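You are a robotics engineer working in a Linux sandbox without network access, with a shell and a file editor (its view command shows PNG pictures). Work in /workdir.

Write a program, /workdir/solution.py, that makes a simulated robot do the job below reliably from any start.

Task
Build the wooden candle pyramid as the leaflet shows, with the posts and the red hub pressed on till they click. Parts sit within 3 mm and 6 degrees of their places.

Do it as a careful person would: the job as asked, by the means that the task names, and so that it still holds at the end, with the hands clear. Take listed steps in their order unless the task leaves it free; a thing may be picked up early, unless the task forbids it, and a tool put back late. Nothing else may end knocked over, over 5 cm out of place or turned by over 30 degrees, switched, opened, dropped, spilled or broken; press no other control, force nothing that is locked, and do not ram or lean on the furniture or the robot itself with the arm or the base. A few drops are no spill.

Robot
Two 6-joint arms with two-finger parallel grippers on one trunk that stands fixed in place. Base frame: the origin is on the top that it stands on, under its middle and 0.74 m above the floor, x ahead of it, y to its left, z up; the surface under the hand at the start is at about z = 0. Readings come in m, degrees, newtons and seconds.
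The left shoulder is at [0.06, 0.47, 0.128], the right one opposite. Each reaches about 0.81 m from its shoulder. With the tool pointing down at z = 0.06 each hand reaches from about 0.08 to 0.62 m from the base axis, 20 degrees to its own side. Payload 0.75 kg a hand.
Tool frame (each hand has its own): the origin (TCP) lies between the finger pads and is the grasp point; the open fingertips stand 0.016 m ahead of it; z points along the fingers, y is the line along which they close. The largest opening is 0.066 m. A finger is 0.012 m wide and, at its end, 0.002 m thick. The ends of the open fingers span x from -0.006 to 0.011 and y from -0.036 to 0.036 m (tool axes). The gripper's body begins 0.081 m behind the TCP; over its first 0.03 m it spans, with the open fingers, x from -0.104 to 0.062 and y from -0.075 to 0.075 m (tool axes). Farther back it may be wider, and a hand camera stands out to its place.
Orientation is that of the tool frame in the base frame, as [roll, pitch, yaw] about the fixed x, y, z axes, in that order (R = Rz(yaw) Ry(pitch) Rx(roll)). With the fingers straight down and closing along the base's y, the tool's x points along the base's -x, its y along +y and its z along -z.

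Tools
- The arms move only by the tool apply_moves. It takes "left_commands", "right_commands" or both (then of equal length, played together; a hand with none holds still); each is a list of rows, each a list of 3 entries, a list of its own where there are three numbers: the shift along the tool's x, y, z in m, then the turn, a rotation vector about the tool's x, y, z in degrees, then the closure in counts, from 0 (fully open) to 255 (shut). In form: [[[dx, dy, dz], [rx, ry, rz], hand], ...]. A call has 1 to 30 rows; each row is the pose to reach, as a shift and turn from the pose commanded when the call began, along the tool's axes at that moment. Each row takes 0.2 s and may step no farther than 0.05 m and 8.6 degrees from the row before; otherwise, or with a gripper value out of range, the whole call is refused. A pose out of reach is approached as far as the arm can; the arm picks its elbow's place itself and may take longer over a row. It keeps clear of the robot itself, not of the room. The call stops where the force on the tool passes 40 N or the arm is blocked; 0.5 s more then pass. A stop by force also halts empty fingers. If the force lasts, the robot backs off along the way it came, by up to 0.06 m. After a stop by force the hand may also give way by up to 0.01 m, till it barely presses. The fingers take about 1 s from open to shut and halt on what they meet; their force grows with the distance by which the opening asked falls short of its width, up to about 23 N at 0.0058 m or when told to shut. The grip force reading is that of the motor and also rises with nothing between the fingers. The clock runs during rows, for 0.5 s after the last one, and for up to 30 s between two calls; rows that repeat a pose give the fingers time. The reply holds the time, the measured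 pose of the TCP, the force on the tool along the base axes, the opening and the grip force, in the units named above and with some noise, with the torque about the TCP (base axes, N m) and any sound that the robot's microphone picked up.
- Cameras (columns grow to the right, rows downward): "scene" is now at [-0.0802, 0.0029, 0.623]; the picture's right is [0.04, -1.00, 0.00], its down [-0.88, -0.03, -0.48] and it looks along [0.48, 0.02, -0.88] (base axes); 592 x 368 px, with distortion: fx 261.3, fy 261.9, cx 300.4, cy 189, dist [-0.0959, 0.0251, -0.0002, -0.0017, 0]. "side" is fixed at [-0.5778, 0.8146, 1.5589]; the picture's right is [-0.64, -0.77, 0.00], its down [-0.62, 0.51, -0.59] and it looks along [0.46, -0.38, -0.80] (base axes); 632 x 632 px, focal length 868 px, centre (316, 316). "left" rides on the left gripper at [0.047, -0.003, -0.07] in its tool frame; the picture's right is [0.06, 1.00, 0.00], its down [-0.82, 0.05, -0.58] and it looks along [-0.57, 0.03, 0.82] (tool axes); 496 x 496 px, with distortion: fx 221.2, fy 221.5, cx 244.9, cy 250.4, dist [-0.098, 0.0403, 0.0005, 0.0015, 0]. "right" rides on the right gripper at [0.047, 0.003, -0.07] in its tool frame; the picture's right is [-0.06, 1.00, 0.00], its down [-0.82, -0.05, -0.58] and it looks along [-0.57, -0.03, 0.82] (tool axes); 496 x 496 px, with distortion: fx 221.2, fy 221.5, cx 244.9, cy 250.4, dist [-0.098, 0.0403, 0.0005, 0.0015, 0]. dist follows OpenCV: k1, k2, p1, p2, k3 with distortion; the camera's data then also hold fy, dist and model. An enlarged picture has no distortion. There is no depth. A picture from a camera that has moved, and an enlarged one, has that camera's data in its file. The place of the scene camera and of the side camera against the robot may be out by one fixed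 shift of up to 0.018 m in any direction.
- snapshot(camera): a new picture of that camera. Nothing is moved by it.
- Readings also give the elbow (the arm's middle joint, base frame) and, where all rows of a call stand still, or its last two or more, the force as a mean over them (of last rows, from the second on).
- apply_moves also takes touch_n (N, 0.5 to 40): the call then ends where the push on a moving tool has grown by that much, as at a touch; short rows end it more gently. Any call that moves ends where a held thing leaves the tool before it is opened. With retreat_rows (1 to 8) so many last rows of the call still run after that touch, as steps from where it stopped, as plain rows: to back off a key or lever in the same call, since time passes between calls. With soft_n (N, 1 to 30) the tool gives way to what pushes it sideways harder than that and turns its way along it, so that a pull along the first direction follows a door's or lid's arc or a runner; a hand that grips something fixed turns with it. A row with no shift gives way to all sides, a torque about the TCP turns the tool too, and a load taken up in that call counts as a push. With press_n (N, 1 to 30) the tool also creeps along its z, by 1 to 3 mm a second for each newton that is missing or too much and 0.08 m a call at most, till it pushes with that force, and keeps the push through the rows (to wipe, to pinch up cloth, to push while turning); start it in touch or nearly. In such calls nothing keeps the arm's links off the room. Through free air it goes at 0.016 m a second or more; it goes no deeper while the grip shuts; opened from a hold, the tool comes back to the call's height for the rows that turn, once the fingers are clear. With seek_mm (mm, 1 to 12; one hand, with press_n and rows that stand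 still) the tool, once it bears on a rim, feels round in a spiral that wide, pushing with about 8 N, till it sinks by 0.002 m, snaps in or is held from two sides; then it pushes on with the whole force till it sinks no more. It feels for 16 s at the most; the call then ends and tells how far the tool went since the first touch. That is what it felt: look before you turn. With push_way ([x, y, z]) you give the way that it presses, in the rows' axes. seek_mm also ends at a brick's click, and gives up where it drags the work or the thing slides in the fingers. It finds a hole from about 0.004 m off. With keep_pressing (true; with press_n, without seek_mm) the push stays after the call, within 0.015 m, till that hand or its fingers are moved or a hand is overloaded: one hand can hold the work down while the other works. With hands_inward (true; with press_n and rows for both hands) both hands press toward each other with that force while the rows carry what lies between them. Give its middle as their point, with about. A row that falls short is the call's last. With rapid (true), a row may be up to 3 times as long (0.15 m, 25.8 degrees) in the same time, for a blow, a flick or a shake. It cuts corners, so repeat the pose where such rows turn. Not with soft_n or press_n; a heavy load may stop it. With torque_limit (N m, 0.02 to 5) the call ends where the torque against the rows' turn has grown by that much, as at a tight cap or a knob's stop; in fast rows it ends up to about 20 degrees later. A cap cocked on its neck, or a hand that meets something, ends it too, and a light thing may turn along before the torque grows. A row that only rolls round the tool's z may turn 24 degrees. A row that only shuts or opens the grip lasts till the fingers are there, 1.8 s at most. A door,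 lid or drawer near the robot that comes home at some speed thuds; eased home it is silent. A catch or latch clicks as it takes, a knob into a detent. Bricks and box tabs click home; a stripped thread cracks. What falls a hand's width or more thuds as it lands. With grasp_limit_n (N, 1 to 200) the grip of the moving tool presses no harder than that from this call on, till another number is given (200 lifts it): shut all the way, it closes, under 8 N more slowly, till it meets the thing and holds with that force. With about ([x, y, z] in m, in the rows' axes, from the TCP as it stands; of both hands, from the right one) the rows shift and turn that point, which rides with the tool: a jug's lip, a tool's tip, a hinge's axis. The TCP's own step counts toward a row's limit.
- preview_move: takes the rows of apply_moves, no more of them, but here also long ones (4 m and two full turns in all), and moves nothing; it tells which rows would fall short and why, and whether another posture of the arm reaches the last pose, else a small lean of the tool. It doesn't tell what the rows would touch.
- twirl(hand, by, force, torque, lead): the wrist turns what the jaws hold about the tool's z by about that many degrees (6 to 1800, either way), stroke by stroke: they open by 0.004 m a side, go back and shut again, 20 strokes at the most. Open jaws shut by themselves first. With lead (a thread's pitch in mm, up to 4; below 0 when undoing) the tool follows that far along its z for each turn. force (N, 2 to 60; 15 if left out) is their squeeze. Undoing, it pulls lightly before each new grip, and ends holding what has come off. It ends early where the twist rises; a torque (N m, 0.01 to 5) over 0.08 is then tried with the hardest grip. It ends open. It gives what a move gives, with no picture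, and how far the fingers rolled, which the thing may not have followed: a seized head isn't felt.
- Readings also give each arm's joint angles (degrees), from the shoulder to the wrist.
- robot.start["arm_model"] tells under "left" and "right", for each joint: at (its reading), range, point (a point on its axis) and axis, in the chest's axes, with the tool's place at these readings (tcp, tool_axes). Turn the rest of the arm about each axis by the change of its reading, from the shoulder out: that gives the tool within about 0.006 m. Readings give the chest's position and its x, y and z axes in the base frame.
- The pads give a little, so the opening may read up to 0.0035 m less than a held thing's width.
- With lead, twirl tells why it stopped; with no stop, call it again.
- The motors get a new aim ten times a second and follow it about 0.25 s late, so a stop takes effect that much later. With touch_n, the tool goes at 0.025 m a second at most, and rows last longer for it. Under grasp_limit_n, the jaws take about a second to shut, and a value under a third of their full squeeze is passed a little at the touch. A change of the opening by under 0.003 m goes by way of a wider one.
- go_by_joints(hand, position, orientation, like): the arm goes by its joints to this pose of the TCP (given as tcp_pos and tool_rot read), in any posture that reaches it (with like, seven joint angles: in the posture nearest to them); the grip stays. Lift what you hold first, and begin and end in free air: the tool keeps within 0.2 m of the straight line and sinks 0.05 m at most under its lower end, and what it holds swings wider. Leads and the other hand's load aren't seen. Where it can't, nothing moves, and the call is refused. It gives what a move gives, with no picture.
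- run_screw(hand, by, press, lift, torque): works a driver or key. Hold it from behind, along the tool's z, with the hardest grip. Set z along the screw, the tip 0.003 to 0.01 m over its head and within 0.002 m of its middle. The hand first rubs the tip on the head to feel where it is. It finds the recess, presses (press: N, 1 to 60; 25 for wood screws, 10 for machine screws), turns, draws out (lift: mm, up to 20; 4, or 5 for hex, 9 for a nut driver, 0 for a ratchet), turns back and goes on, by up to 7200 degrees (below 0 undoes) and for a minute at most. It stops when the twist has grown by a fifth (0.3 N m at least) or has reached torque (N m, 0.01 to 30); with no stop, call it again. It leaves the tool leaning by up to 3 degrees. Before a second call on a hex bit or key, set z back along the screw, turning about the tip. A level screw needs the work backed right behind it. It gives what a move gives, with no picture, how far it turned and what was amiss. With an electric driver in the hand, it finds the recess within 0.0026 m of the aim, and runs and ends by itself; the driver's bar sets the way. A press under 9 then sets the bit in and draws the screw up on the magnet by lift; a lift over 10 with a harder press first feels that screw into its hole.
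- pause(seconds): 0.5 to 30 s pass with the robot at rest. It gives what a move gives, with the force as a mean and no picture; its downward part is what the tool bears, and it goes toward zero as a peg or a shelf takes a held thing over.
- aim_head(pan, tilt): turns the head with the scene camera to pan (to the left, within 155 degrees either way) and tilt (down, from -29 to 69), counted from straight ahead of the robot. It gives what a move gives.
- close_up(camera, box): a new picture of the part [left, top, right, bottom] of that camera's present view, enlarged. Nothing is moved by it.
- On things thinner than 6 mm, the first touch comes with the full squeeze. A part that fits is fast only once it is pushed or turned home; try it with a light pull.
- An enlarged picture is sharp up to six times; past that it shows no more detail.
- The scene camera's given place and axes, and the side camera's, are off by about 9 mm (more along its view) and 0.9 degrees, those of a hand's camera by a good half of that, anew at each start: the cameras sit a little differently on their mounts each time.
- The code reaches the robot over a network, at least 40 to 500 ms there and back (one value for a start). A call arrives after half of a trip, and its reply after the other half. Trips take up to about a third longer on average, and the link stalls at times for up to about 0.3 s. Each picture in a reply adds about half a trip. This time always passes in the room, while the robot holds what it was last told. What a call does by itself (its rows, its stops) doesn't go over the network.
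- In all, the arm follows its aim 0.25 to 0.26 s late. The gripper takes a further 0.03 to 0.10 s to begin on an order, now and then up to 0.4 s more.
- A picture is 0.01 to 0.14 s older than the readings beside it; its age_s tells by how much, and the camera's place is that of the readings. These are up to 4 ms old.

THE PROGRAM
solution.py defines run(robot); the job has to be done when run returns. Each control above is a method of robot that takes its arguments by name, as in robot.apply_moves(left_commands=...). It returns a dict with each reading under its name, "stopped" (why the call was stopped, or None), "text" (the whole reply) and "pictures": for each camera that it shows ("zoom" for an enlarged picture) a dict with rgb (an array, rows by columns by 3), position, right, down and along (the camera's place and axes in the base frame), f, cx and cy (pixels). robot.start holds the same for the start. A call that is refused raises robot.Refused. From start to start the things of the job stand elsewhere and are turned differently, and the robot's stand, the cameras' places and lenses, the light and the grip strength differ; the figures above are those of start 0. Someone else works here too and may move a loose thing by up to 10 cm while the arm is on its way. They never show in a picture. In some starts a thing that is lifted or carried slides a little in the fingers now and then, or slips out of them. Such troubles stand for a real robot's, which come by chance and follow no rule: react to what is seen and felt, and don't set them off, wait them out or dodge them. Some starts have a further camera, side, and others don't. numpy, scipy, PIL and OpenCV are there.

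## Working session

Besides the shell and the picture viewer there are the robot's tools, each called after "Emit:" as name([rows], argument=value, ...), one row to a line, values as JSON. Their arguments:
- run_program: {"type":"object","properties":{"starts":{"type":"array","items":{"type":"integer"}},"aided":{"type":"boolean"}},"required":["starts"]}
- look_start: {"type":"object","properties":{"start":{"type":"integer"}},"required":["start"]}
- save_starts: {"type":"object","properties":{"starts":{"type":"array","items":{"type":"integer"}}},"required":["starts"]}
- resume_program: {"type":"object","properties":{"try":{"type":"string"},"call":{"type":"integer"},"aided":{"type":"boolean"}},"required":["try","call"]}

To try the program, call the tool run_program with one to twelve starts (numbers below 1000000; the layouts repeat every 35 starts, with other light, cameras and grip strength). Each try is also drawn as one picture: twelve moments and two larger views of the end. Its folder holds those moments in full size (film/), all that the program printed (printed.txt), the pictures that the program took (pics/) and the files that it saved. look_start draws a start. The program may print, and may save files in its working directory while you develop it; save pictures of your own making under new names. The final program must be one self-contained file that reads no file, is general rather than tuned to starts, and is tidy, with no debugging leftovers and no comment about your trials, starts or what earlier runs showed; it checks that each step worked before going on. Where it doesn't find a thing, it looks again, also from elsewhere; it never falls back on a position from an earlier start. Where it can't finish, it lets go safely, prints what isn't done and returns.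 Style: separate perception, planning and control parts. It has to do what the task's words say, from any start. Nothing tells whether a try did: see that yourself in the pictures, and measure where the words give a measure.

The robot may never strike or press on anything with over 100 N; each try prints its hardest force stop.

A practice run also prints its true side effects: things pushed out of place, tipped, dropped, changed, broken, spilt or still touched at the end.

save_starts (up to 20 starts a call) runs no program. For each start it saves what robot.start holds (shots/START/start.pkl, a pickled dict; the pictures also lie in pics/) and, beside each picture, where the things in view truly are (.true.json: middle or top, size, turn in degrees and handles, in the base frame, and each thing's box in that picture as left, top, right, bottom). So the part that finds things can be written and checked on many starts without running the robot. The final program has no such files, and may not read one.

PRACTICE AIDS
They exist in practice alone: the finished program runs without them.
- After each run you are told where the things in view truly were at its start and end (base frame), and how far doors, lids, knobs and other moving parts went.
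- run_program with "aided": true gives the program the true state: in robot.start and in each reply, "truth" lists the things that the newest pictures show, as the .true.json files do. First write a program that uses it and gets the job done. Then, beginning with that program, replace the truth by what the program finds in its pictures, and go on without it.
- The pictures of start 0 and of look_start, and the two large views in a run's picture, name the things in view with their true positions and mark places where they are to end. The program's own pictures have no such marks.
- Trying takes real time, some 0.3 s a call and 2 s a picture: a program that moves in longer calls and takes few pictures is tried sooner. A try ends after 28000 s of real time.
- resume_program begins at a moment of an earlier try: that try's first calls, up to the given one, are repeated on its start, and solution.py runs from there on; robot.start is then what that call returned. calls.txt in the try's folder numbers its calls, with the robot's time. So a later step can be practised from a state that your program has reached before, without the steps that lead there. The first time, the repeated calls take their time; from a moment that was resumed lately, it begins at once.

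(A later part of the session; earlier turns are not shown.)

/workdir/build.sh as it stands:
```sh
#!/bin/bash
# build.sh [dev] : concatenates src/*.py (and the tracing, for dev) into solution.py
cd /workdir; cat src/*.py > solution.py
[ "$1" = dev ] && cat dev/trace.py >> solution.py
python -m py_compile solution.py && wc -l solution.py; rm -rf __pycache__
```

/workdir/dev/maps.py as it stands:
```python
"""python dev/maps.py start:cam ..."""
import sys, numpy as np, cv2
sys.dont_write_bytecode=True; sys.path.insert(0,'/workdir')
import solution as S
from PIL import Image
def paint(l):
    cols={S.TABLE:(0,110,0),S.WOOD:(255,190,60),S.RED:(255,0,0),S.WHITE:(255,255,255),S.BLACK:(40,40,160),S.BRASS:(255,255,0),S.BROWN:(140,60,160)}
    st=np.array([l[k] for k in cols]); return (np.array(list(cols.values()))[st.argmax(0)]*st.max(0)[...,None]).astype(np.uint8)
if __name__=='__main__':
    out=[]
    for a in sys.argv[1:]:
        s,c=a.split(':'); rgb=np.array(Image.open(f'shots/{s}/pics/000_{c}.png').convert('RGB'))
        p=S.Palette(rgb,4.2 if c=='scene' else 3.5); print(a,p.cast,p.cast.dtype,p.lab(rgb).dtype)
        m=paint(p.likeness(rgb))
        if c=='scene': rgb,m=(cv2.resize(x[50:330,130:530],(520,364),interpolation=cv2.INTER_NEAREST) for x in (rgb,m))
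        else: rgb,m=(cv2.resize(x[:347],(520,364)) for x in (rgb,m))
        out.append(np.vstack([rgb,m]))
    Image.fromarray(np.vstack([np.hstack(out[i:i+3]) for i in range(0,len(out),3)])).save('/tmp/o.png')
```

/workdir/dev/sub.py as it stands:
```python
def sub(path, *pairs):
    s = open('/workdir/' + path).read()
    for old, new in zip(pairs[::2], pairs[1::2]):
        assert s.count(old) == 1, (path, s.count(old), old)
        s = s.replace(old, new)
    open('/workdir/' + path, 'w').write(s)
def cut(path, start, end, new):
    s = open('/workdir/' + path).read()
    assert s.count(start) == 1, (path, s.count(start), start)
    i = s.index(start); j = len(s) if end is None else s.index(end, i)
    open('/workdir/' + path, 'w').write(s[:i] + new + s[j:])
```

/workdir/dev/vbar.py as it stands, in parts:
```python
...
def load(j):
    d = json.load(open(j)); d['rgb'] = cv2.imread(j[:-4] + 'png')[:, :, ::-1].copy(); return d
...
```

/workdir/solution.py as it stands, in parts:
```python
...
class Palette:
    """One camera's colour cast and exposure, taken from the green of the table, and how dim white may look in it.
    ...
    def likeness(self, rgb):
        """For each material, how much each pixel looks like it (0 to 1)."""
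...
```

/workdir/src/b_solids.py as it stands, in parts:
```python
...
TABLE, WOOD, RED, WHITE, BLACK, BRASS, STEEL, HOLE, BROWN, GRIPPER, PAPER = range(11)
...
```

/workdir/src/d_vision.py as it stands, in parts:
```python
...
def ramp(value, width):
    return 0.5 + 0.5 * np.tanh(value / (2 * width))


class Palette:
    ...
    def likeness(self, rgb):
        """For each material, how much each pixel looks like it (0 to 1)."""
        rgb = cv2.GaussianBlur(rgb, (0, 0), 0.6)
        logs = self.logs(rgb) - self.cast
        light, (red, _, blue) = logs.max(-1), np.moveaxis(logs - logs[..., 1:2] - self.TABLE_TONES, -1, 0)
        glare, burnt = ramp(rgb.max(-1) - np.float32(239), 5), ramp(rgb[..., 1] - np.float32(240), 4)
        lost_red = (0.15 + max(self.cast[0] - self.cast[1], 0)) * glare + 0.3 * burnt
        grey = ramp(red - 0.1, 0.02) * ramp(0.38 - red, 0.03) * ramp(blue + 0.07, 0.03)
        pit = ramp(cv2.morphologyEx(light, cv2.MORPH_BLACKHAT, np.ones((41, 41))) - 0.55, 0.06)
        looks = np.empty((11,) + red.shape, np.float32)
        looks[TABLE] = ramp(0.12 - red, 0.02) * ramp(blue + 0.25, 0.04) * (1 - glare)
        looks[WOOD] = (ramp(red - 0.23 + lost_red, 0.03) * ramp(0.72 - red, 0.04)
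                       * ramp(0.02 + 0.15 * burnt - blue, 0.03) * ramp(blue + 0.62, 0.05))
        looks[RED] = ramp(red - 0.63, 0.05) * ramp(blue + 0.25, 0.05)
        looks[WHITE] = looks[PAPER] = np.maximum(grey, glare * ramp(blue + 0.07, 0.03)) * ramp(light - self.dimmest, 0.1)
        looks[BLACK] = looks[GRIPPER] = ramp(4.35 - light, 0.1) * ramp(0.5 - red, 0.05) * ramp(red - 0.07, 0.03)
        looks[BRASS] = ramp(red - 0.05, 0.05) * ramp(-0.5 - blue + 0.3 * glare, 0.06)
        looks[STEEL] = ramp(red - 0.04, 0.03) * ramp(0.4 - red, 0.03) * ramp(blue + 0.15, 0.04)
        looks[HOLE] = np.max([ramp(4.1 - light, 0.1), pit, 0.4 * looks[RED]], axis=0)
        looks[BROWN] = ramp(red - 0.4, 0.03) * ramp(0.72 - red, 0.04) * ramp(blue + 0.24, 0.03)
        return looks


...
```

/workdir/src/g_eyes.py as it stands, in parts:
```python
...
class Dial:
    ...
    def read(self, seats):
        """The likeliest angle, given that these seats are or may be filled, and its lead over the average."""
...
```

View /tmp/o.png

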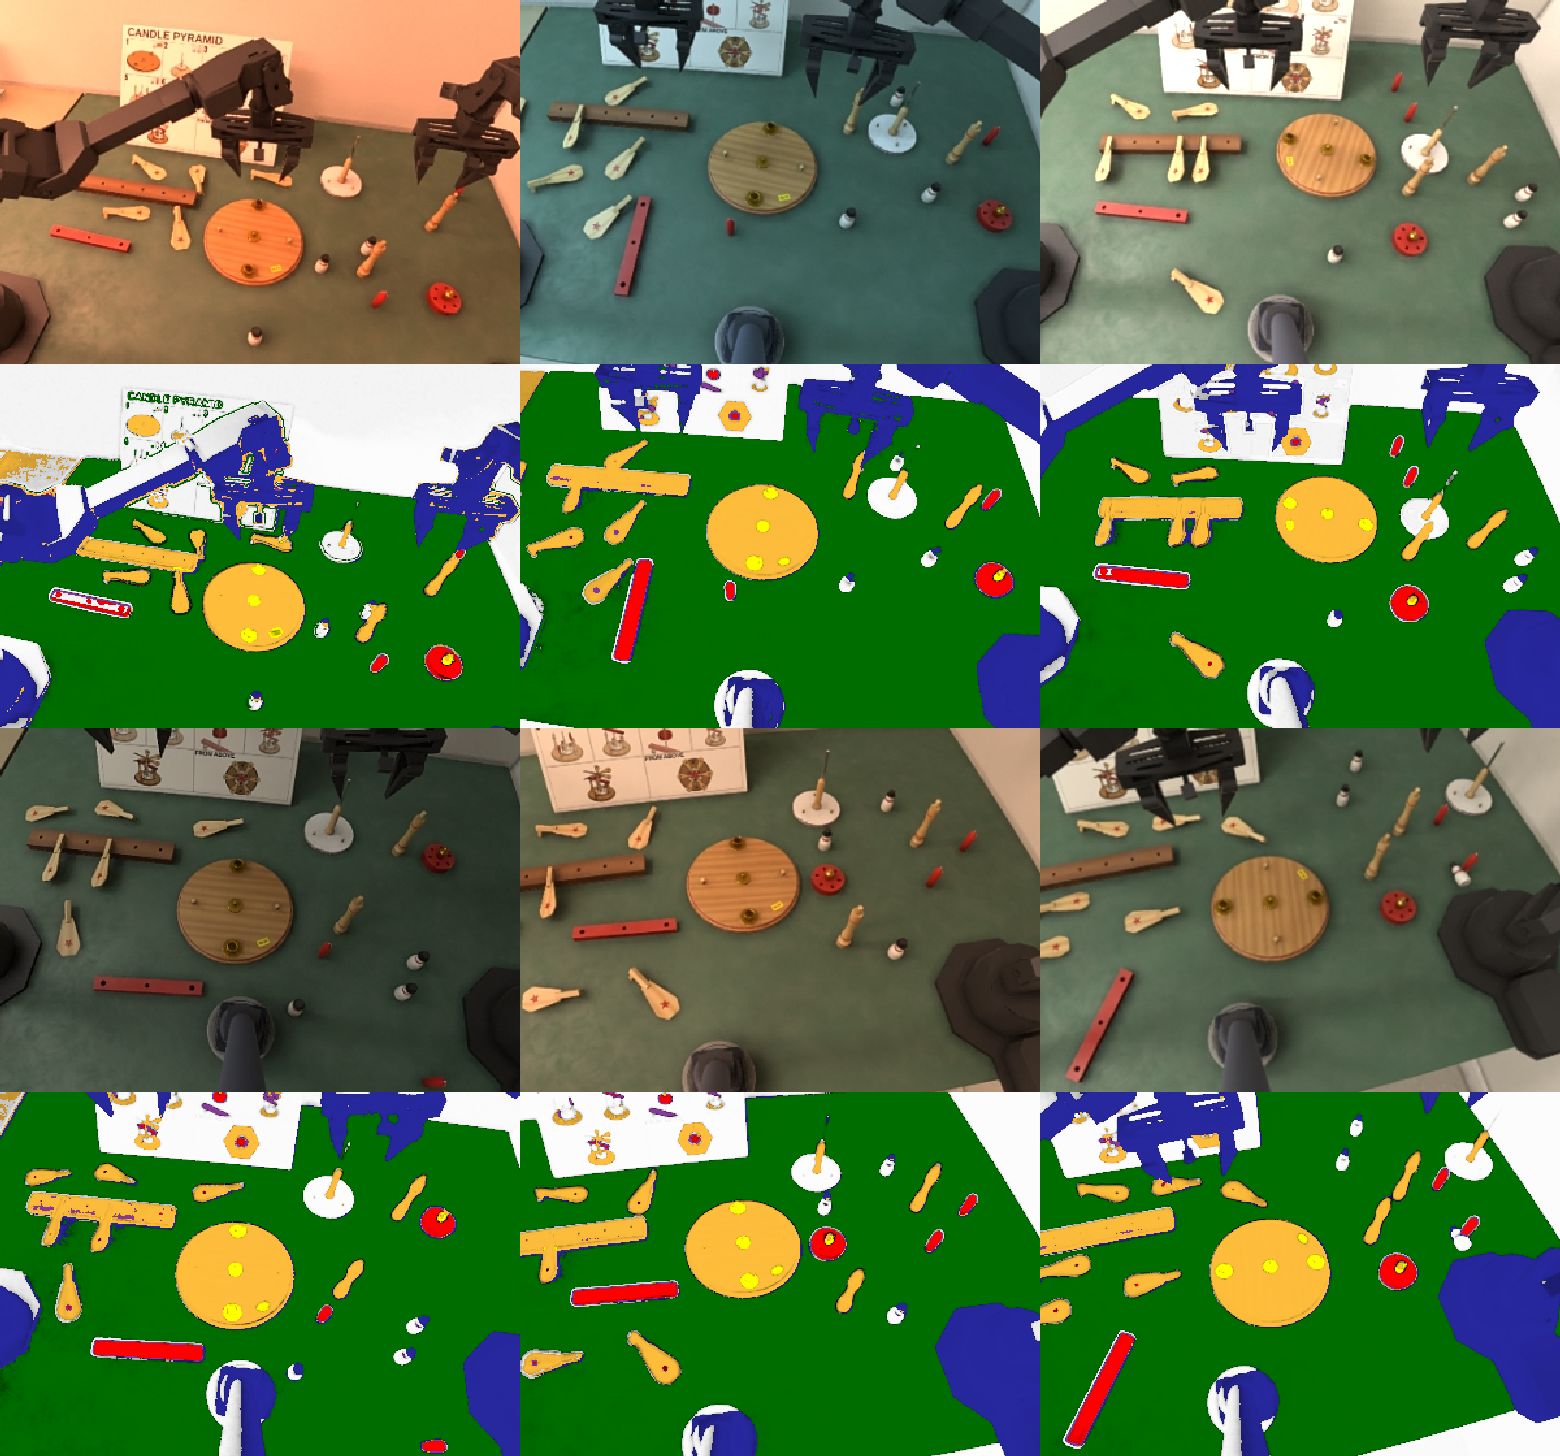

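```bash
cd /workdir && export OMP_NUM_THREADS=1 && python dev/maps.py 1072:left 1138:right 1058:left 500013:right 1156:left 1125:left; python - <<'E'
import sys, numpy as np, pickle
sys.dont_write_bytecode=True; sys.path.insert(0,'/workdir'); sys.path.insert(0,'/workdir/bak')
import solution as S, solution_final_ctx12a as O
from PIL import Image
rgb=np.array(Image.open('shots/1180/pics/000_scene.png').convert('RGB')); l=S.Palette(rgb,4.2).likeness(rgb)
print(rgb[232,190:196], l[S.RED][232,190:196])
d=[]
for key,p,r in pickle.load(open('data/casts.pkl','rb')):
    for n in ('scene','left','right'):
        rgb=np.array(Image.open(p+f'/000_{n}.png').convert('RGB')); a=S.Palette(rgb,4).cast; b=O.Palette(rgb,4).cast
        d.append((float(np.abs((a-a[1]+S.Palette.TABLE_TONES)[[0,2]]-b).max()),key,n,float(a[1])))
print([(round(x[0],3),x[1],x[2]) for x in sorted(d)[-12:]]); print(np.mean([abs(x[3])>0.05 for x in d]))
E
```

```text
1072:left [-0.2926669  -0.30561256 -0.32466602] float32 float32
1138:right [-0.4933374  -0.4910159  -0.49168658] float32 float32
1058:left [0.38332367 0.37517405 0.42420292] float32 float32
500013:right [0.2902856  0.27673388 0.2716384 ] float32 float32
1156:left [0.32835054 0.29043293 0.31818676] float32 float32
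1125:left [-0.11898184  0.          0.08999872] float32 float32
[[255  93  67]
 [255  93  68]
 [255  93  68]
 [253  90  65]
 [254  92  66]
 [255  94  68]] [0.8566597 0.8874959 0.8874959 0.9163964 0.8994201 0.8874959]
[(0.002, '1148', 'scene'), (0.003, '1070', 'left'), (0.003, '1132', 'right'), (0.003, '500015', 'right'), (0.003, '1035', 'right'), (0.003, '500000', 'right'), (0.003, '91r', 'right'), (0.003, '8', 'scene'), (0.003, '1042', 'right'), (0.003, '1072', 'left'), (0.15, '70024r', 'scene'), (0.406, '1180', 'scene')]
0.11942959001782531
```

View /tmp/o.png

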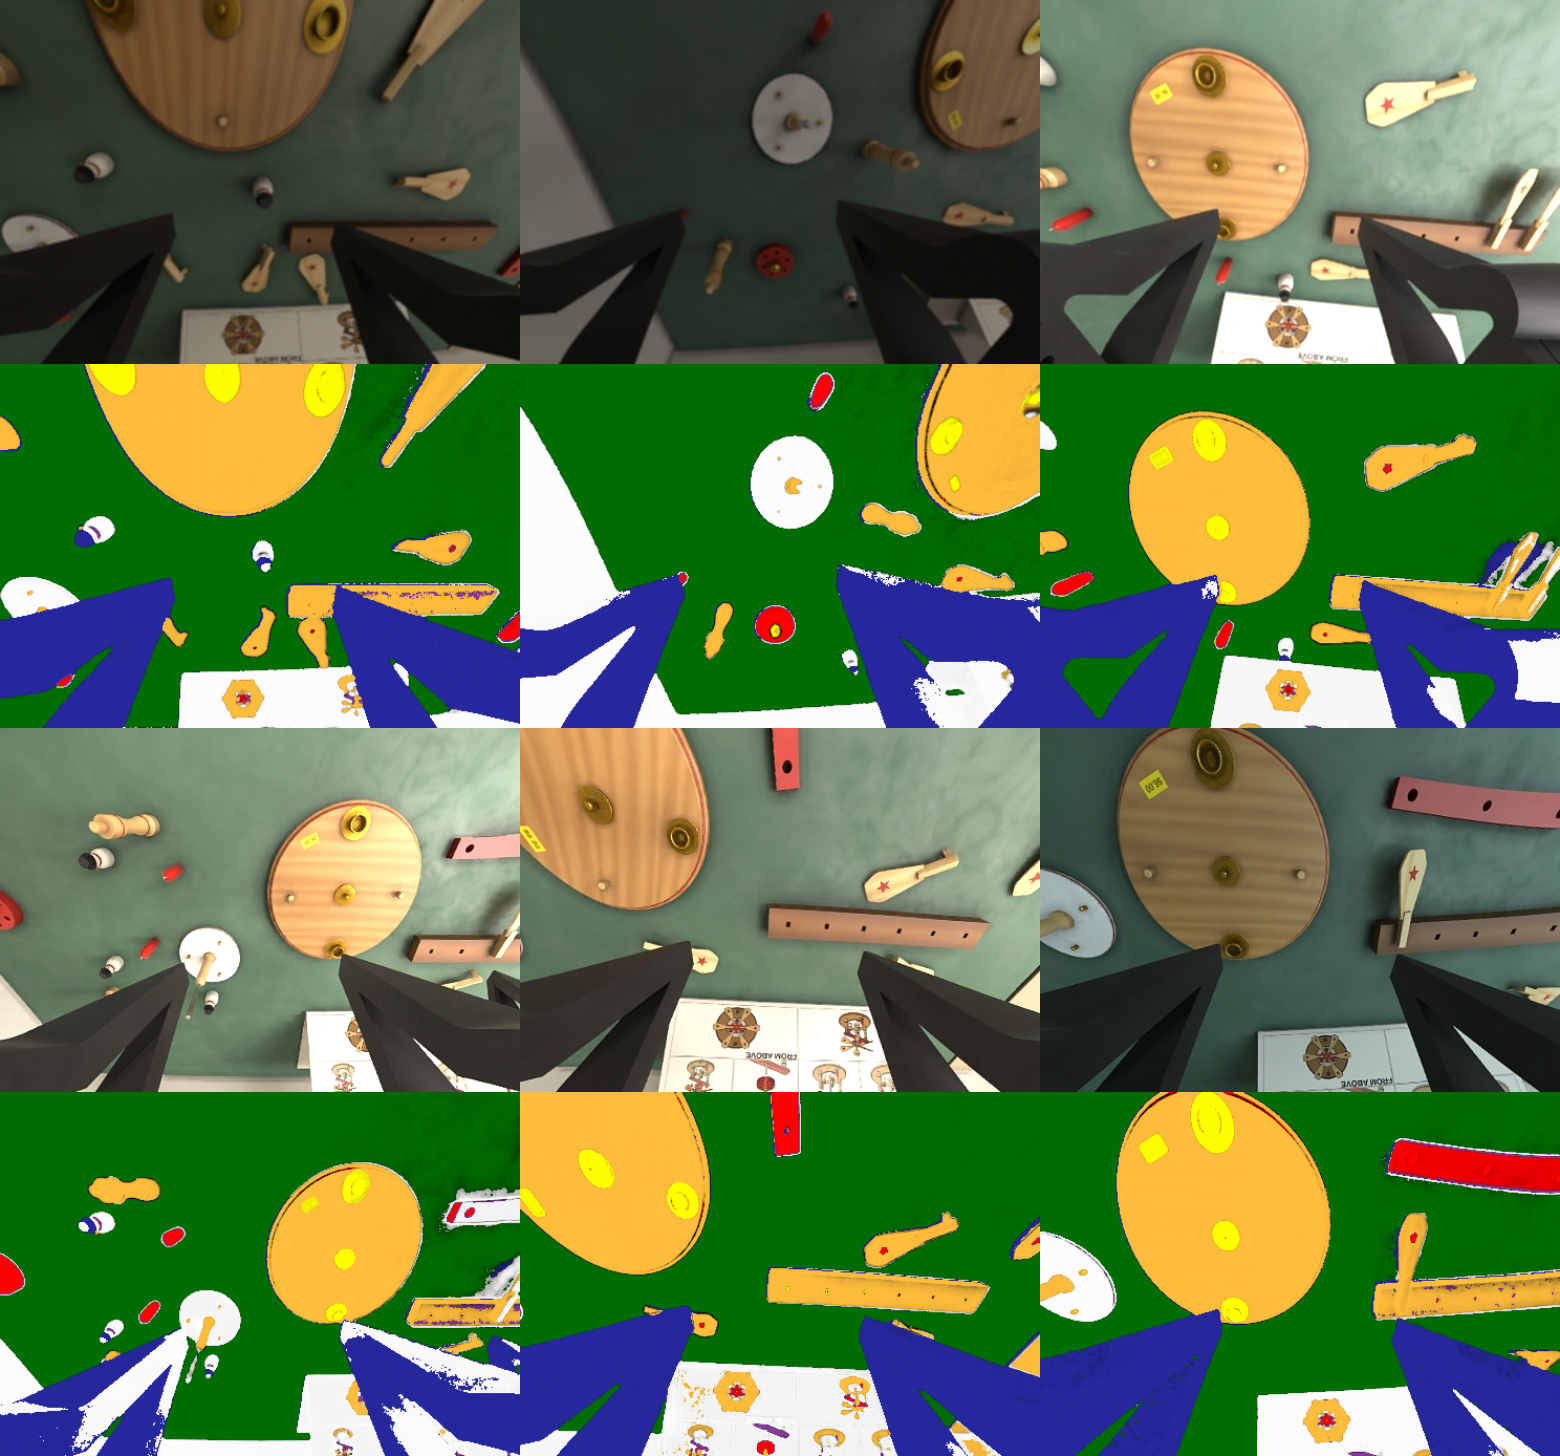

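```bash
cd /workdir && export OMP_NUM_THREADS=1 && python - <<'E'
exec(open('/workdir/dev/sub.py').read())
sub('src/d_vision.py',"looks[RED] = ramp(red - 0.63, 0.05) *","looks[RED] = ramp(red - 0.63 + 0.2 * glare * ramp(blue - 0.1, 0.03), 0.05) *")
E
./build.sh dev; grep -n "palette\|Palette\|tones" dev/trace.py
```

```text
2784 solution.py
```

Emit:
run_program(starts=[70024,1180,1150,1116,1008,1072,1138,1058,500013,1156,1125,70012])

```text
start 70024: the program ran to its end; ended at 823 s after 509 calls; force stops 0; side effects: none; picture: runs/061_start70024/film.png
truly, at the start (base frame, m): pyramid base middle [0.34, -0.077, 0.016], turned -90.0 degrees; turntable middle [0.511, -0.256, 0.076], turned 83.0 degrees; wooden snowman middle [0.407, -0.248, 0.025], turned 2.0 degrees; wooden snowman middle [0.163, -0.316, 0.025], turned -42.0 degrees; wooden snowman middle [0.497, -0.409, 0.025], turned 19.0 degrees; small red candle middle [0.292, -0.43, 0.028], turned 96.0 degrees; small red candle middle [0.367, -0.534, 0.028], turned 63.0 degrees; red crossbar middle [0.266, 0.141, 0.006], turned -92.0 degrees; wooden vane middle [0.263, 0.364, 0.006], turned 160.0 degrees; wooden vane middle [0.515, 0.28, 0.006], turned -95.0 degrees; wooden vane middle [0.353, 0.278, 0.02], turned -179.0 degrees; wooden vane middle [0.498, 0.108, 0.006], turned 155.0 degrees; wooden vane middle [0.145, 0.096, 0.006], turned -140.0 degrees; wooden vane middle [0.159, 0.258, 0.006], turned 89.0 degrees; turned post middle [0.196, -0.233, 0.061], turned -119.0 degrees; turned post middle [0.394, -0.44, 0.061], turned -100.0 degrees
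truly, at the end (base frame, m): pyramid base middle [0.34, -0.077, 0.016], turned -90.0 degrees; turntable middle [0.339, -0.077, 0.095], turned 44.0 degrees; wooden snowman middle [0.306, -0.085, 0.052], turned -102.0 degrees; wooden snowman middle [0.363, -0.101, 0.052], turned -13.0 degrees; wooden snowman middle [0.348, -0.044, 0.052], turned -45.0 degrees; small red candle middle [0.257, -0.077, 0.046], turned 150.0 degrees; small red candle middle [0.422, -0.076, 0.046], turned 114.0 degrees; red crossbar middle [0.339, -0.076, 0.127], turned -90.0 degrees; wooden vane middle [0.404, -0.061, 0.174], turned 14.0 degrees; wooden vane middle [0.321, -0.141, 0.174], turned -106.0 degrees; wooden vane middle [0.385, -0.125, 0.174], turned -46.0 degrees; wooden vane middle [0.275, -0.092, 0.175], turned -166.0 degrees; wooden vane middle [0.358, -0.013, 0.175], turned 74.0 degrees; wooden vane middle [0.294, -0.029, 0.175], turned 134.0 degrees; turned post middle [0.34, -0.151, 0.077], turned -135.0 degrees; turned post middle [0.339, -0.003, 0.077], turned -42.0 degrees
The pyramid is built.

start 1180: the program ran to its end; ended at 1046 s after 623 calls; force stops 0; side effects: none; picture: runs/061_start1180/film.png
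truly, at the start (base frame, m): pyramid base middle [0.34, 0.023, 0.016], turned -90.0 degrees; turntable middle [0.546, -0.171, 0.076], turned -41.0 degrees; wooden snowman middle [0.137, -0.005, 0.025], turned -93.0 degrees; wooden snowman middle [0.358, -0.217, 0.025], turned -180.0 degrees; wooden snowman middle [0.299, -0.12, 0.025], turned -53.0 degrees; small red candle middle [0.239, -0.225, 0.028], turned -112.0 degrees; small red candle middle [0.55, -0.453, 0.028], turned 146.0 degrees; red crossbar middle [0.272, 0.365, 0.006], turned -92.0 degrees; wooden vane middle [0.425, 0.538, 0.006], turned -177.0 degrees; wooden vane middle [0.351, 0.311, 0.006], turned -77.0 degrees; wooden vane middle [0.336, 0.186, 0.006], turned -160.0 degrees; wooden vane middle [0.483, 0.174, 0.006], turned 18.0 degrees; wooden vane middle [0.52, 0.002, 0.006], turned -91.0 degrees; wooden vane middle [0.495, 0.31, 0.006], turned -116.0 degrees; turned post middle [0.303, -0.206, 0.061], turned -96.0 degrees; turned post middle [0.446, -0.373, 0.061], turned -88.0 degrees
truly, at the end (base frame, m): pyramid base middle [0.341, 0.023, 0.016], turned -90.0 degrees; turntable middle [0.34, 0.024, 0.095], turned 134.0 degrees; wooden snowman middle [0.365, 0.048, 0.052], turned 23.0 degrees; wooden snowman middle [0.308, 0.033, 0.052], turned -3.0 degrees; wooden snowman middle [0.349, -0.009, 0.052], turned 82.0 degrees; small red candle middle [0.423, 0.024, 0.046], turned 7.0 degrees; small red candle middle [0.259, 0.024, 0.046], turned -157.0 degrees; red crossbar middle [0.341, 0.024, 0.127], turned -90.0 degrees; wooden vane middle [0.322, -0.04, 0.174], turned -106.0 degrees; wooden vane middle [0.386, -0.024, 0.175], turned -46.0 degrees; wooden vane middle [0.359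, 0.087, 0.175], turned 74.0 degrees; wooden vane middle [0.405, 0.039, 0.175], turned 14.0 degrees; wooden vane middle [0.276, 0.008, 0.174], turned -166.0 degrees; wooden vane middle [0.295, 0.072, 0.174], turned 134.0 degrees; turned post middle [0.341, 0.097, 0.077], turned -38.0 degrees; turned post middle [0.341, -0.051, 0.077], turned -42.0 degrees
The pyramid is built.

start 1150: the program ran to its end; ended at 1090 s after 520 calls; force stops 0; side effects: none; picture: runs/061_start1150/film.png
truly, at the start (base frame, m): pyramid base middle [0.328, 0.007, 0.016], turned -96.0 degrees; turntable middle [0.439, -0.255, 0.076], turned -82.0 degrees; wooden snowman middle [0.527, -0.272, 0.025], turned -154.0 degrees; wooden snowman middle [0.225, -0.152, 0.025], turned -12.0 degrees; wooden snowman middle [0.293, -0.311, 0.025], turned 116.0 degrees; small red candle middle [0.44, -0.456, 0.028], turned 104.0 degrees; small red candle middle [0.183, 0.051, 0.028], turned -10.0 degrees; red crossbar middle [0.142, 0.215, 0.006], turned 1.0 degrees; wooden vane middle [0.401, 0.547, 0.006], turned 21.0 degrees; wooden vane middle [0.369, 0.393, 0.02], turned 180.0 degrees; wooden vane middle [0.252, 0.398, 0.006], turned -59.0 degrees; wooden vane middle [0.316, 0.275, 0.006], turned 151.0 degrees; wooden vane middle [0.492, 0.322, 0.006], turned 132.0 degrees; wooden vane middle [0.19, 0.273, 0.006], turned 140.0 degrees; turned post middle [0.438, -0.164, 0.061], turned -62.0 degrees; turned post middle [0.387, -0.373, 0.061], turned -57.0 degrees
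truly, at the end (base frame, m): pyramid base middle [0.328, 0.007, 0.016], turned -96.0 degrees; turntable middle [0.328, 0.008, 0.095], turned 90.0 degrees; wooden snowman middle [0.362, 0.008, 0.052], turned 73.0 degrees; wooden snowman middle [0.311, -0.022, 0.052], turned 155.0 degrees; wooden snowman middle [0.311, 0.037, 0.052], turned 67.0 degrees; small red candle middle [0.41, -0.001, 0.046], turned -163.0 degrees; small red candle middle [0.247, 0.016, 0.046], turned -15.0 degrees; red crossbar middle [0.328, 0.008, 0.127], turned -96.0 degrees; wooden vane middle [0.27, 0.041, 0.174], turned 150.0 degrees; wooden vane middle [0.385, 0.041, 0.175], turned 30.0 degrees; wooden vane middle [0.328, -0.059, 0.174], turned -90.0 degrees; wooden vane middle [0.27, -0.025, 0.174], turned -150.0 degrees; wooden vane middle [0.328, 0.074, 0.175], turned 90.0 degrees; wooden vane middle [0.385, -0.026, 0.175], turned -30.0 degrees; turned post middle [0.32, -0.066, 0.077], turned -53.0 degrees; turned post middle [0.336, 0.081, 0.077], turned -3.0 degrees
The pyramid is built.

start 1116: the program ran to its end; ended at 1237 s after 767 calls; force stops 0; side effects: none; picture: runs/061_start1116/film.png
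truly, at the start (base frame, m): pyramid base middle [0.355, -0.088, 0.016], turned 164.0 degrees; turntable middle [0.367, -0.303, 0.076], turned 162.0 degrees; wooden snowman middle [0.212, -0.45, 0.025], turned -28.0 degrees; wooden snowman middle [0.13, -0.094, 0.025], turned 138.0 degrees; wooden snowman middle [0.272, -0.493, 0.025], turned 63.0 degrees; small red candle middle [0.46, -0.28, 0.028], turned -152.0 degrees; small red candle middle [0.554, -0.264, 0.028], turned -124.0 degrees; red crossbar middle [0.196, 0.271, 0.006], turned 87.0 degrees; wooden vane middle [0.305, 0.366, 0.02], turned -177.0 degrees; wooden vane middle [0.45, 0.205, 0.006], turned -70.0 degrees; wooden vane middle [0.459, 0.363, 0.006], turned -117.0 degrees; wooden vane middle [0.312, 0.217, 0.02], turned -177.0 degrees; wooden vane middle [0.314, 0.167, 0.02], turned -177.0 degrees; wooden vane middle [0.056, 0.145, 0.006], turned -122.0 degrees; turned post middle [0.273, -0.251, 0.061], turned -82.0 degrees; turned post middle [0.307, -0.397, 0.061], turned -82.0 degrees
truly, at the end (base frame, m): pyramid base middle [0.355, -0.088, 0.016], turned 164.0 degrees; turntable middle [0.354, -0.088, 0.095], turned -67.0 degrees; wooden snowman middle [0.359, -0.054, 0.052], turned 173.0 degrees; wooden snowman middle [0.323, -0.102, 0.052], turned -93.0 degrees; wooden snowman middle [0.382, -0.109, 0.052], turned 175.0 degrees; small red candle middle [0.377, -0.009, 0.046], turned -115.0 degrees; small red candle middle [0.332, -0.167, 0.046], turned -96.0 degrees; red crossbar middle [0.354, -0.088, 0.127], turned 164.0 degrees; wooden vane middle [0.292, -0.111, 0.175], turned -160.0 degrees; wooden vane middle [0.366, -0.023, 0.174], turned 80.0 degrees; wooden vane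 middle [0.304, -0.046, 0.175], turned 140.0 degrees; wooden vane middle [0.344, -0.154, 0.174], turned -100.0 degrees; wooden vane middle [0.405, -0.131, 0.174], turned -40.0 degrees; wooden vane middle [0.417, -0.065, 0.174], turned 20.0 degrees; turned post middle [0.284, -0.068, 0.077], turned -71.0 degrees; turned post middle [0.426, -0.109, 0.077], turned -84.0 degrees
Setback: the vane did not go home
Setback: the vane would not go in
The pyramid is built.

start 1008: the program ran to its end; ended at 1125 s after 605 calls; force stops 0; side effects: none; picture: runs/061_start1008/film.png
truly, at the start (base frame, m): pyramid base middle [0.216, 0.035, 0.016], turned -86.0 degrees; turntable middle [0.413, -0.134, 0.076], turned -159.0 degrees; wooden snowman middle [0.049, -0.083, 0.025], turned 33.0 degrees; wooden snowman middle [0.097, -0.261, 0.025], turned 19.0 degrees; wooden snowman middle [0.153, -0.286, 0.025], turned 29.0 degrees; small red candle middle [-0.039, -0.294, 0.028], turned 162.0 degrees; small red candle middle [0.148, -0.124, 0.028], turned 149.0 degrees; red crossbar middle [0.053, 0.16, 0.006], turned -85.0 degrees; wooden vane middle [0.135, 0.328, 0.006], turned -163.0 degrees; wooden vane middle [0.27, 0.393, 0.02], turned -180.0 degrees; wooden vane middle [0.391, 0.461, 0.006], turned 99.0 degrees; wooden vane middle [0.27, 0.293, 0.02], turned -180.0 degrees; wooden vane middle [0.407, 0.312, 0.006], turned 69.0 degrees; wooden vane middle [0.396, 0.092, 0.006], turned 104.0 degrees; turned post middle [0.202, -0.156, 0.061], turned -99.0 degrees; turned post middle [0.388, -0.275, 0.061], turned -76.0 degrees
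truly, at the end (base frame, m): pyramid base middle [0.216, 0.035, 0.016], turned -86.0 degrees; turntable middle [0.215, 0.035, 0.095], turned 131.0 degrees; wooden snowman middle [0.183, 0.047, 0.052], turned -137.0 degrees; wooden snowman middle [0.221, 0.001, 0.052], turned 102.0 degrees; wooden snowman middle [0.241, 0.057, 0.052], turned 141.0 degrees; small red candle middle [0.297, 0.04, 0.046], turned -115.0 degrees; small red candle middle [0.134, 0.029, 0.046], turned 168.0 degrees; red crossbar middle [0.215, 0.035, 0.127], turned -86.0 degrees; wooden vane middle [0.275, 0.064, 0.174], turned 26.0 degrees; wooden vane middle [0.211, -0.031, 0.174], turned -94.0 degrees; wooden vane middle [0.16, 0.071, 0.175], turned 146.0 degrees; wooden vane middle [0.271, -0.002, 0.174], turned -34.0 degrees; wooden vane middle [0.219, 0.101, 0.174], turned 86.0 degrees; wooden vane middle [0.156, 0.005, 0.175], turned -154.0 degrees; turned post middle [0.211, 0.109, 0.077], turned -94.0 degrees; turned post middle [0.22, -0.039, 0.077], turned -40.0 degrees
The pyramid is built.

start 1072: the program ran to its end; ended at 1077 s after 631 calls; force stops 0; side effects: none; picture: runs/061_start1072/film.png
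truly, at the start (base frame, m): pyramid base middle [0.198, -0.007, 0.016], turned 176.0 degrees; turntable middle [0.425, -0.279, 0.076], turned -92.0 degrees; wooden snowman middle [0.346, 0.029, 0.025], turned -156.0 degrees; wooden snowman middle [0.313, -0.153, 0.025], turned -58.0 degrees; wooden snowman middle [0.465, -0.549, 0.025], turned 58.0 degrees; small red candle middle [0.059, -0.146, 0.028], turned 104.0 degrees; small red candle middle [0.239, -0.289, 0.028], turned -21.0 degrees; red crossbar middle [0.413, 0.469, 0.006], turned 2.0 degrees; wooden vane middle [0.21, 0.171, 0.006], turned 149.0 degrees; wooden vane middle [0.228, 0.381, 0.006], turned -70.0 degrees; wooden vane middle [0.339, 0.243, 0.006], turned 85.0 degrees; wooden vane middle [0.479, 0.026, 0.006], turned -15.0 degrees; wooden vane middle [0.439, -0.114, 0.006], turned -154.0 degrees; wooden vane middle [0.501, 0.125, 0.006], turned -156.0 degrees; turned post middle [0.235, -0.206, 0.061], turned -58.0 degrees; turned post middle [0.513, -0.468, 0.061], turned -65.0 degrees
truly, at the end (base frame, m): pyramid base middle [0.198, -0.007, 0.016], turned 176.0 degrees; turntable middle [0.198, -0.007, 0.095], turned -52.0 degrees; wooden snowman middle [0.193, 0.027, 0.052], turned 12.0 degrees; wooden snowman middle [0.172, -0.028, 0.052], turned 53.0 degrees; wooden snowman middle [0.23, -0.019, 0.052], turned -174.0 degrees; small red candle middle [0.203, 0.075, 0.046], turned 133.0 degrees; small red candle middle [0.193, -0.089, 0.046], turned -11.0 degrees; red crossbar middle [0.199, -0.007, 0.127], turned -4.0 degrees; wooden vane middle [0.158, 0.046, 0.174], turned 127.0 degrees; wooden vane middle [0.133, -0.015, 0.174], turned -173.0 degrees; wooden vane middle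 [0.173, -0.068, 0.174], turned -113.0 degrees; wooden vane middle [0.239, -0.06, 0.175], turned -53.0 degrees; wooden vane middle [0.264, 0.002, 0.174], turned 7.0 degrees; wooden vane middle [0.224, 0.054, 0.175], turned 67.0 degrees; turned post middle [0.125, -0.002, 0.077], turned -78.0 degrees; turned post middle [0.272, -0.012, 0.077], turned 35.0 degrees
Setback: the snowman did not go home
Setback: the post has turned in the fingers
The pyramid is built.

start 1138: the program ran to its end; ended at 1236 s after 681 calls; force stops 0; side effects: none; picture: runs/061_start1138/film.png
truly, at the start (base frame, m): pyramid base middle [0.294, -0.03, 0.016], turned 12.0 degrees; turntable middle [0.349, -0.287, 0.076], turned 175.0 degrees; wooden snowman middle [0.635, -0.193, 0.025], turned 29.0 degrees; wooden snowman middle [0.057, -0.136, 0.025], turned -55.0 degrees; wooden snowman middle [0.152, -0.251, 0.025], turned -82.0 degrees; small red candle middle [0.268, -0.256, 0.028], turned -27.0 degrees; small red candle middle [0.457, -0.461, 0.028], turned 8.0 degrees; red crossbar middle [0.237, 0.414, 0.006], turned 106.0 degrees; wooden vane middle [0.476, 0.238, 0.006], turned 75.0 degrees; wooden vane middle [0.511, 0.392, 0.006], turned -96.0 degrees; wooden vane middle [0.34, 0.518, 0.006], turned -84.0 degrees; wooden vane middle [0.367, 0.299, 0.02], turned 178.0 degrees; wooden vane middle [0.495, 0.004, 0.006], turned -98.0 degrees; wooden vane middle [0.167, 0.204, 0.006], turned 41.0 degrees; turned post middle [0.388, -0.183, 0.061], turned -100.0 degrees; turned post middle [0.519, -0.405, 0.061], turned -116.0 degrees
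truly, at the end (base frame, m): pyramid base middle [0.295, -0.031, 0.016], turned 12.0 degrees; turntable middle [0.295, -0.03, 0.095], turned 101.0 degrees; wooden snowman middle [0.328, -0.023, 0.052], turned -157.0 degrees; wooden snowman middle [0.284, -0.063, 0.052], turned 150.0 degrees; wooden snowman middle [0.272, -0.005, 0.052], turned 30.0 degrees; small red candle middle [0.277, 0.049, 0.046], turned -143.0 degrees; small red candle middle [0.312, -0.111, 0.046], turned 58.0 degrees; red crossbar middle [0.295, -0.03, 0.127], turned 12.0 degrees; wooden vane middle [0.3, 0.036, 0.175], turned 86.0 degrees; wooden vane middle [0.235, -0.059, 0.174], turned -154.0 degrees; wooden vane middle [0.29, -0.097, 0.174], turned -94.0 degrees; wooden vane middle [0.349, -0.068, 0.174], turned -34.0 degrees; wooden vane middle [0.24, 0.007, 0.174], turned 145.0 degrees; wooden vane middle [0.355, -0.002, 0.174], turned 26.0 degrees; turned post middle [0.367, -0.015, 0.077], turned -103.0 degrees; turned post middle [0.222, -0.047, 0.077], turned -60.0 degrees
Setback: the candle did not go home
Setback: the candle is not where it was
Setback: the vane did not go home
Setback: the hub is not where it was
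The pyramid is built.

start 1058: the program ran to its end; ended at 1433 s after 731 calls; force stops 0; side effects: none; picture: runs/061_start1058/film.png
truly, at the start (base frame, m): pyramid base middle [0.34, 0.023, 0.016], turned -90.0 degrees; turntable middle [0.288, -0.478, 0.076], turned 134.0 degrees; wooden snowman middle [0.513, 0.108, 0.025], turned 139.0 degrees; wooden snowman middle [0.232, -0.275, 0.025], turned 164.0 degrees; wooden snowman middle [0.265, -0.149, 0.025], turned -12.0 degrees; small red candle middle [0.414, -0.176, 0.028], turned 99.0 degrees; small red candle middle [0.484, 0.019, 0.028], turned 2.0 degrees; red crossbar middle [0.07, 0.129, 0.006], turned 87.0 degrees; wooden vane middle [0.37, 0.443, 0.02], turned 180.0 degrees; wooden vane middle [0.37, 0.393, 0.02], turned -180.0 degrees; wooden vane middle [0.208, 0.535, 0.006], turned 98.0 degrees; wooden vane middle [0.474, 0.324, 0.006], turned 49.0 degrees; wooden vane middle [0.486, 0.198, 0.006], turned -88.0 degrees; wooden vane middle [0.258, 0.234, 0.006], turned -72.0 degrees; turned post middle [0.367, -0.195, 0.061], turned -116.0 degrees; turned post middle [0.478, -0.356, 0.061], turned -89.0 degrees
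truly, at the end (base frame, m): pyramid base middle [0.34, 0.023, 0.016], turned -90.0 degrees; turntable middle [0.34, 0.024, 0.095], turned 83.0 degrees; wooden snowman middle [0.375, 0.02, 0.052], turned -78.0 degrees; wooden snowman middle [0.326, 0.055, 0.052], turned -80.0 degrees; wooden snowman middle [0.32, -0.004, 0.052], turned 135.0 degrees; small red candle middle [0.422, 0.023, 0.046], turned -179.0 degrees; small red candle middle [0.258, 0.023, 0.046], turned -16.0 degrees; red crossbar middle [0.341, 0.024, 0.127], turned 90.0 degrees; wooden vane middle [0.332, -0.042, 0.174], turned -97.0 degrees; wooden vane middle [0.393, -0.016, 0.174], turned -37.0 degrees; wooden vane middle [0.349, 0.09, 0.175], turned 83.0 degrees; wooden vane middle [0.287, 0.063, 0.174], turned 143.0 degrees; wooden vane middle [0.279, -0.002, 0.175], turned -157.0 degrees; wooden vane middle [0.401, 0.049, 0.174], turned 23.0 degrees; turned post middle [0.34, 0.097, 0.077], turned -39.0 degrees; turned post middle [0.34, -0.051, 0.077], turned -39.0 degrees
The pyramid is built.

start 500013: the program ran to its end; ended at 1233 s after 687 calls; force stops 0; side effects: none; picture: runs/061_start500013/film.png
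truly, at the start (base frame, m): pyramid base middle [0.331, -0.063, 0.016], turned -88.0 degrees; turntable middle [0.431, -0.263, 0.076], turned -6.0 degrees; wooden snowman middle [0.438, -0.431, 0.025], turned -104.0 degrees; wooden snowman middle [0.515, -0.27, 0.025], turned 99.0 degrees; wooden snowman middle [0.278, -0.387, 0.025], turned 106.0 degrees; small red candle middle [0.403, -0.351, 0.028], turned 125.0 degrees; small red candle middle [0.297, -0.289, 0.028], turned 122.0 degrees; red crossbar middle [0.275, 0.159, 0.006], turned -90.0 degrees; wooden vane middle [0.502, 0.411, 0.006], turned 66.0 degrees; wooden vane middle [0.388, 0.448, 0.006], turned 62.0 degrees; wooden vane middle [0.285, 0.347, 0.006], turned 106.0 degrees; wooden vane middle [0.37, 0.193, 0.02], turned -180.0 degrees; wooden vane middle [0.493, 0.164, 0.006], turned -58.0 degrees; wooden vane middle [0.161, 0.151, 0.006], turned 125.0 degrees; turned post middle [0.245, -0.315, 0.061], turned -87.0 degrees; turned post middle [0.505, -0.463, 0.061], turned -88.0 degrees
truly, at the end (base frame, m): pyramid base middle [0.331, -0.063, 0.016], turned -88.0 degrees; turntable middle [0.331, -0.062, 0.095], turned 162.0 degrees; wooden snowman middle [0.297, -0.069, 0.052], turned -79.0 degrees; wooden snowman middle [0.342, -0.03, 0.052], turned -26.0 degrees; wooden snowman middle [0.354, -0.088, 0.052], turned 161.0 degrees; small red candle middle [0.249, -0.065, 0.046], turned 163.0 degrees; small red candle middle [0.413, -0.06, 0.046], turned 129.0 degrees; red crossbar middle [0.331, -0.062, 0.127], turned -88.0 degrees; wooden vane middle [0.333, 0.004, 0.174], turned 89.0 degrees; wooden vane middle [0.274, -0.028, 0.175], turned 148.0 degrees; wooden vane middle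 [0.273, -0.094, 0.174], turned -152.0 degrees; wooden vane middle [0.329, -0.129, 0.174], turned -92.0 degrees; wooden vane middle [0.389, -0.031, 0.174], turned 28.0 degrees; wooden vane middle [0.387, -0.097, 0.174], turned -32.0 degrees; turned post middle [0.329, 0.011, 0.077], turned -70.0 degrees; turned post middle [0.333, -0.137, 0.077], turned -40.0 degrees
Setback: the crossbar is not in the hand as it should be
Setback: the crossbar is not in the hand as it should be
Setback: the crossbar is not in the hand as it should be
Setback: the crossbar is not in the hand as it should be
The pyramid is built.

start 1156: the program ran to its end; ended at 1267 s after 683 calls; force stops 0; side effects: none; picture: runs/061_start1156/film.png
truly, at the start (base frame, m): pyramid base middle [0.302, -0.104, 0.016], turned -15.0 degrees; turntable middle [0.446, -0.336, 0.076], turned -176.0 degrees; wooden snowman middle [0.13, -0.363, 0.025], turned 54.0 degrees; wooden snowman middle [0.293, -0.427, 0.025], turned 72.0 degrees; wooden snowman middle [0.315, -0.283, 0.025], turned 166.0 degrees; small red candle middle [0.129, -0.296, 0.028], turned 171.0 degrees; small red candle middle [0.551, -0.244, 0.028], turned 142.0 degrees; red crossbar middle [0.19, 0.067, 0.006], turned -171.0 degrees; wooden vane middle [0.347, 0.234, 0.006], turned -62.0 degrees; wooden vane middle [0.191, 0.347, 0.006], turned -67.0 degrees; wooden vane middle [0.311, 0.395, 0.006], turned 4.0 degrees; wooden vane middle [0.134, 0.194, 0.006], turned -45.0 degrees; wooden vane middle [0.487, 0.298, 0.006], turned 60.0 degrees; wooden vane middle [0.473, -0.056, 0.006], turned 67.0 degrees; turned post middle [0.34, -0.356, 0.061], turned -116.0 degrees; turned post middle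 [0.272, -0.378, 0.061], turned -87.0 degrees
truly, at the end (base frame, m): pyramid base middle [0.302, -0.104, 0.016], turned -15.0 degrees; turntable middle [0.301, -0.105, 0.095], turned 137.0 degrees; wooden snowman middle [0.312, -0.137, 0.052], turned -78.0 degrees; wooden snowman middle [0.268, -0.097, 0.052], turned -18.0 degrees; wooden snowman middle [0.324, -0.079, 0.052], turned 138.0 degrees; small red candle middle [0.324, -0.026, 0.046], turned -97.0 degrees; small red candle middle [0.28, -0.183, 0.046], turned 152.0 degrees; red crossbar middle [0.301, -0.104, 0.127], turned 165.0 degrees; wooden vane middle [0.313, -0.039, 0.175], turned 80.0 degrees; wooden vane middle [0.364, -0.082, 0.175], turned 20.0 degrees; wooden vane middle [0.239, -0.127, 0.175], turned -160.0 degrees; wooden vane middle [0.251, -0.062, 0.175], turned 140.0 degrees; wooden vane middle [0.29, -0.17, 0.174], turned -100.0 degrees; wooden vane middle [0.352, -0.147, 0.174], turned -40.0 degrees; turned post middle [0.23, -0.085, 0.077], turned -117.0 degrees; turned post middle [0.373, -0.124, 0.077], turned -104.0 degrees
Setback: the turntable did not go home
The pyramid is built.

start 1125: the program ran to its end; ended at 1110 s after 633 calls; force stops 0; side effects: none; picture: runs/061_start1125/film.png
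truly, at the start (base frame, m): pyramid base middle [0.34, 0.023, 0.016], turned -90.0 degrees; turntable middle [0.392, -0.173, 0.076], turned 84.0 degrees; wooden snowman middle [0.172, -0.113, 0.025], turned 2.0 degrees; wooden snowman middle [0.253, -0.277, 0.025], turned 160.0 degrees; wooden snowman middle [0.211, -0.425, 0.025], turned -96.0 degrees; small red candle middle [0.183, -0.042, 0.028], turned -98.0 degrees; small red candle middle [0.225, -0.143, 0.028], turned -108.0 degrees; red crossbar middle [0.276, 0.27, 0.006], turned -94.0 degrees; wooden vane middle [0.205, 0.455, 0.006], turned -142.0 degrees; wooden vane middle [0.148, 0.305, 0.006], turned -159.0 degrees; wooden vane middle [0.503, 0.492, 0.006], turned 71.0 degrees; wooden vane middle [0.11, 0.117, 0.006], turned 159.0 degrees; wooden vane middle [0.483, 0.283, 0.006], turned 47.0 degrees; wooden vane middle [0.364, 0.215, 0.02], turned -174.0 degrees; turned post middle [0.315, -0.257, 0.061], turned -66.0 degrees; turned post middle [0.415, -0.41, 0.061], turned -64.0 degrees
truly, at the end (base frame, m): pyramid base middle [0.34, 0.023, 0.016], turned -90.0 degrees; turntable middle [0.34, 0.023, 0.095], turned -47.0 degrees; wooden snowman middle [0.373, 0.013, 0.052], turned -150.0 degrees; wooden snowman middle [0.332, 0.056, 0.052], turned 122.0 degrees; wooden snowman middle [0.315, -0.001, 0.052], turned -41.0 degrees; small red candle middle [0.258, 0.023, 0.046], turned -86.0 degrees; small red candle middle [0.422, 0.023, 0.046], turned -142.0 degrees; red crossbar middle [0.34, 0.023, 0.127], turned -90.0 degrees; wooden vane middle [0.405, 0.037, 0.175], turned 13.0 degrees; wooden vane middle [0.385, -0.026, 0.174], turned -47.0 degrees; wooden vane middle [0.275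, 0.008, 0.174], turned -167.0 degrees; wooden vane middle [0.36, 0.086, 0.175], turned 73.0 degrees; wooden vane middle [0.32, -0.041, 0.175], turned -107.0 degrees; wooden vane middle [0.295, 0.071, 0.174], turned 133.0 degrees; turned post middle [0.34, 0.097, 0.077], turned -44.0 degrees; turned post middle [0.34, -0.051, 0.077], turned -19.0 degrees
Setback: the turntable is not where it was
Setback: the turntable or its seat has shifted
The pyramid is built.

start 70012: the program ran to its end; ended at 987 s after 545 calls; force stops 0; side effects: none; picture: runs/061_start70012/film.png
truly, at the start (base frame, m): pyramid base middle [0.214, -0.001, 0.016], turned 80.0 degrees; turntable middle [0.408, -0.141, 0.076], turned 92.0 degrees; wooden snowman middle [0.465, 0.01, 0.025], turned 59.0 degrees; wooden snowman middle [0.139, -0.357, 0.025], turned -72.0 degrees; wooden snowman middle [0.212, -0.463, 0.025], turned 40.0 degrees; small red candle middle [0.161, -0.15, 0.028], turned 21.0 degrees; small red candle middle [0.405, 0.086, 0.028], turned 115.0 degrees; red crossbar middle [0.182, 0.271, 0.006], turned 123.0 degrees; wooden vane middle [0.224, 0.484, 0.006], turned 20.0 degrees; wooden vane middle [0.489, 0.145, 0.006], turned 122.0 degrees; wooden vane middle [0.356, 0.339, 0.02], turned 176.0 degrees; wooden vane middle [0.493, 0.406, 0.006], turned 54.0 degrees; wooden vane middle [0.349, 0.239, 0.02], turned 176.0 degrees; wooden vane middle [0.346, 0.189, 0.02], turned 176.0 degrees; turned post middle [0.264, -0.175, 0.061], turned -99.0 degrees; turned post middle [0.339, -0.323, 0.061], turned -93.0 degrees
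truly, at the end (base frame, m): pyramid base middle [0.214, -0.001, 0.016], turned 80.0 degrees; turntable middle [0.214, -0.001, 0.095], turned 36.0 degrees; wooden snowman middle [0.18, -0.005, 0.052], turned 38.0 degrees; wooden snowman middle [0.228, 0.03, 0.052], turned -171.0 degrees; wooden snowman middle [0.234, -0.029, 0.052], turned -120.0 degrees; small red candle middle [0.295, -0.015, 0.046], turned -24.0 degrees; small red candle middle [0.134, 0.013, 0.046], turned 71.0 degrees; red crossbar middle [0.214, -0.002, 0.127], turned 80.0 degrees; wooden vane middle [0.153, 0.025, 0.175], turned 156.0 degrees; wooden vane middle [0.268, 0.038, 0.174], turned 36.0 degrees; wooden vane middle [0.275, -0.028, 0.174], turned -24.0 degrees; wooden vane middle [0.207, 0.065, 0.174], turned 96.0 degrees; wooden vane middle [0.221, -0.067, 0.175], turned -84.0 degrees; wooden vane middle [0.161, -0.04, 0.175], turned -144.0 degrees; turned post middle [0.227, 0.072, 0.077], turned -112.0 degrees; turned post middle [0.202, -0.074, 0.077], turned -59.0 degrees
The pyramid is built.
```

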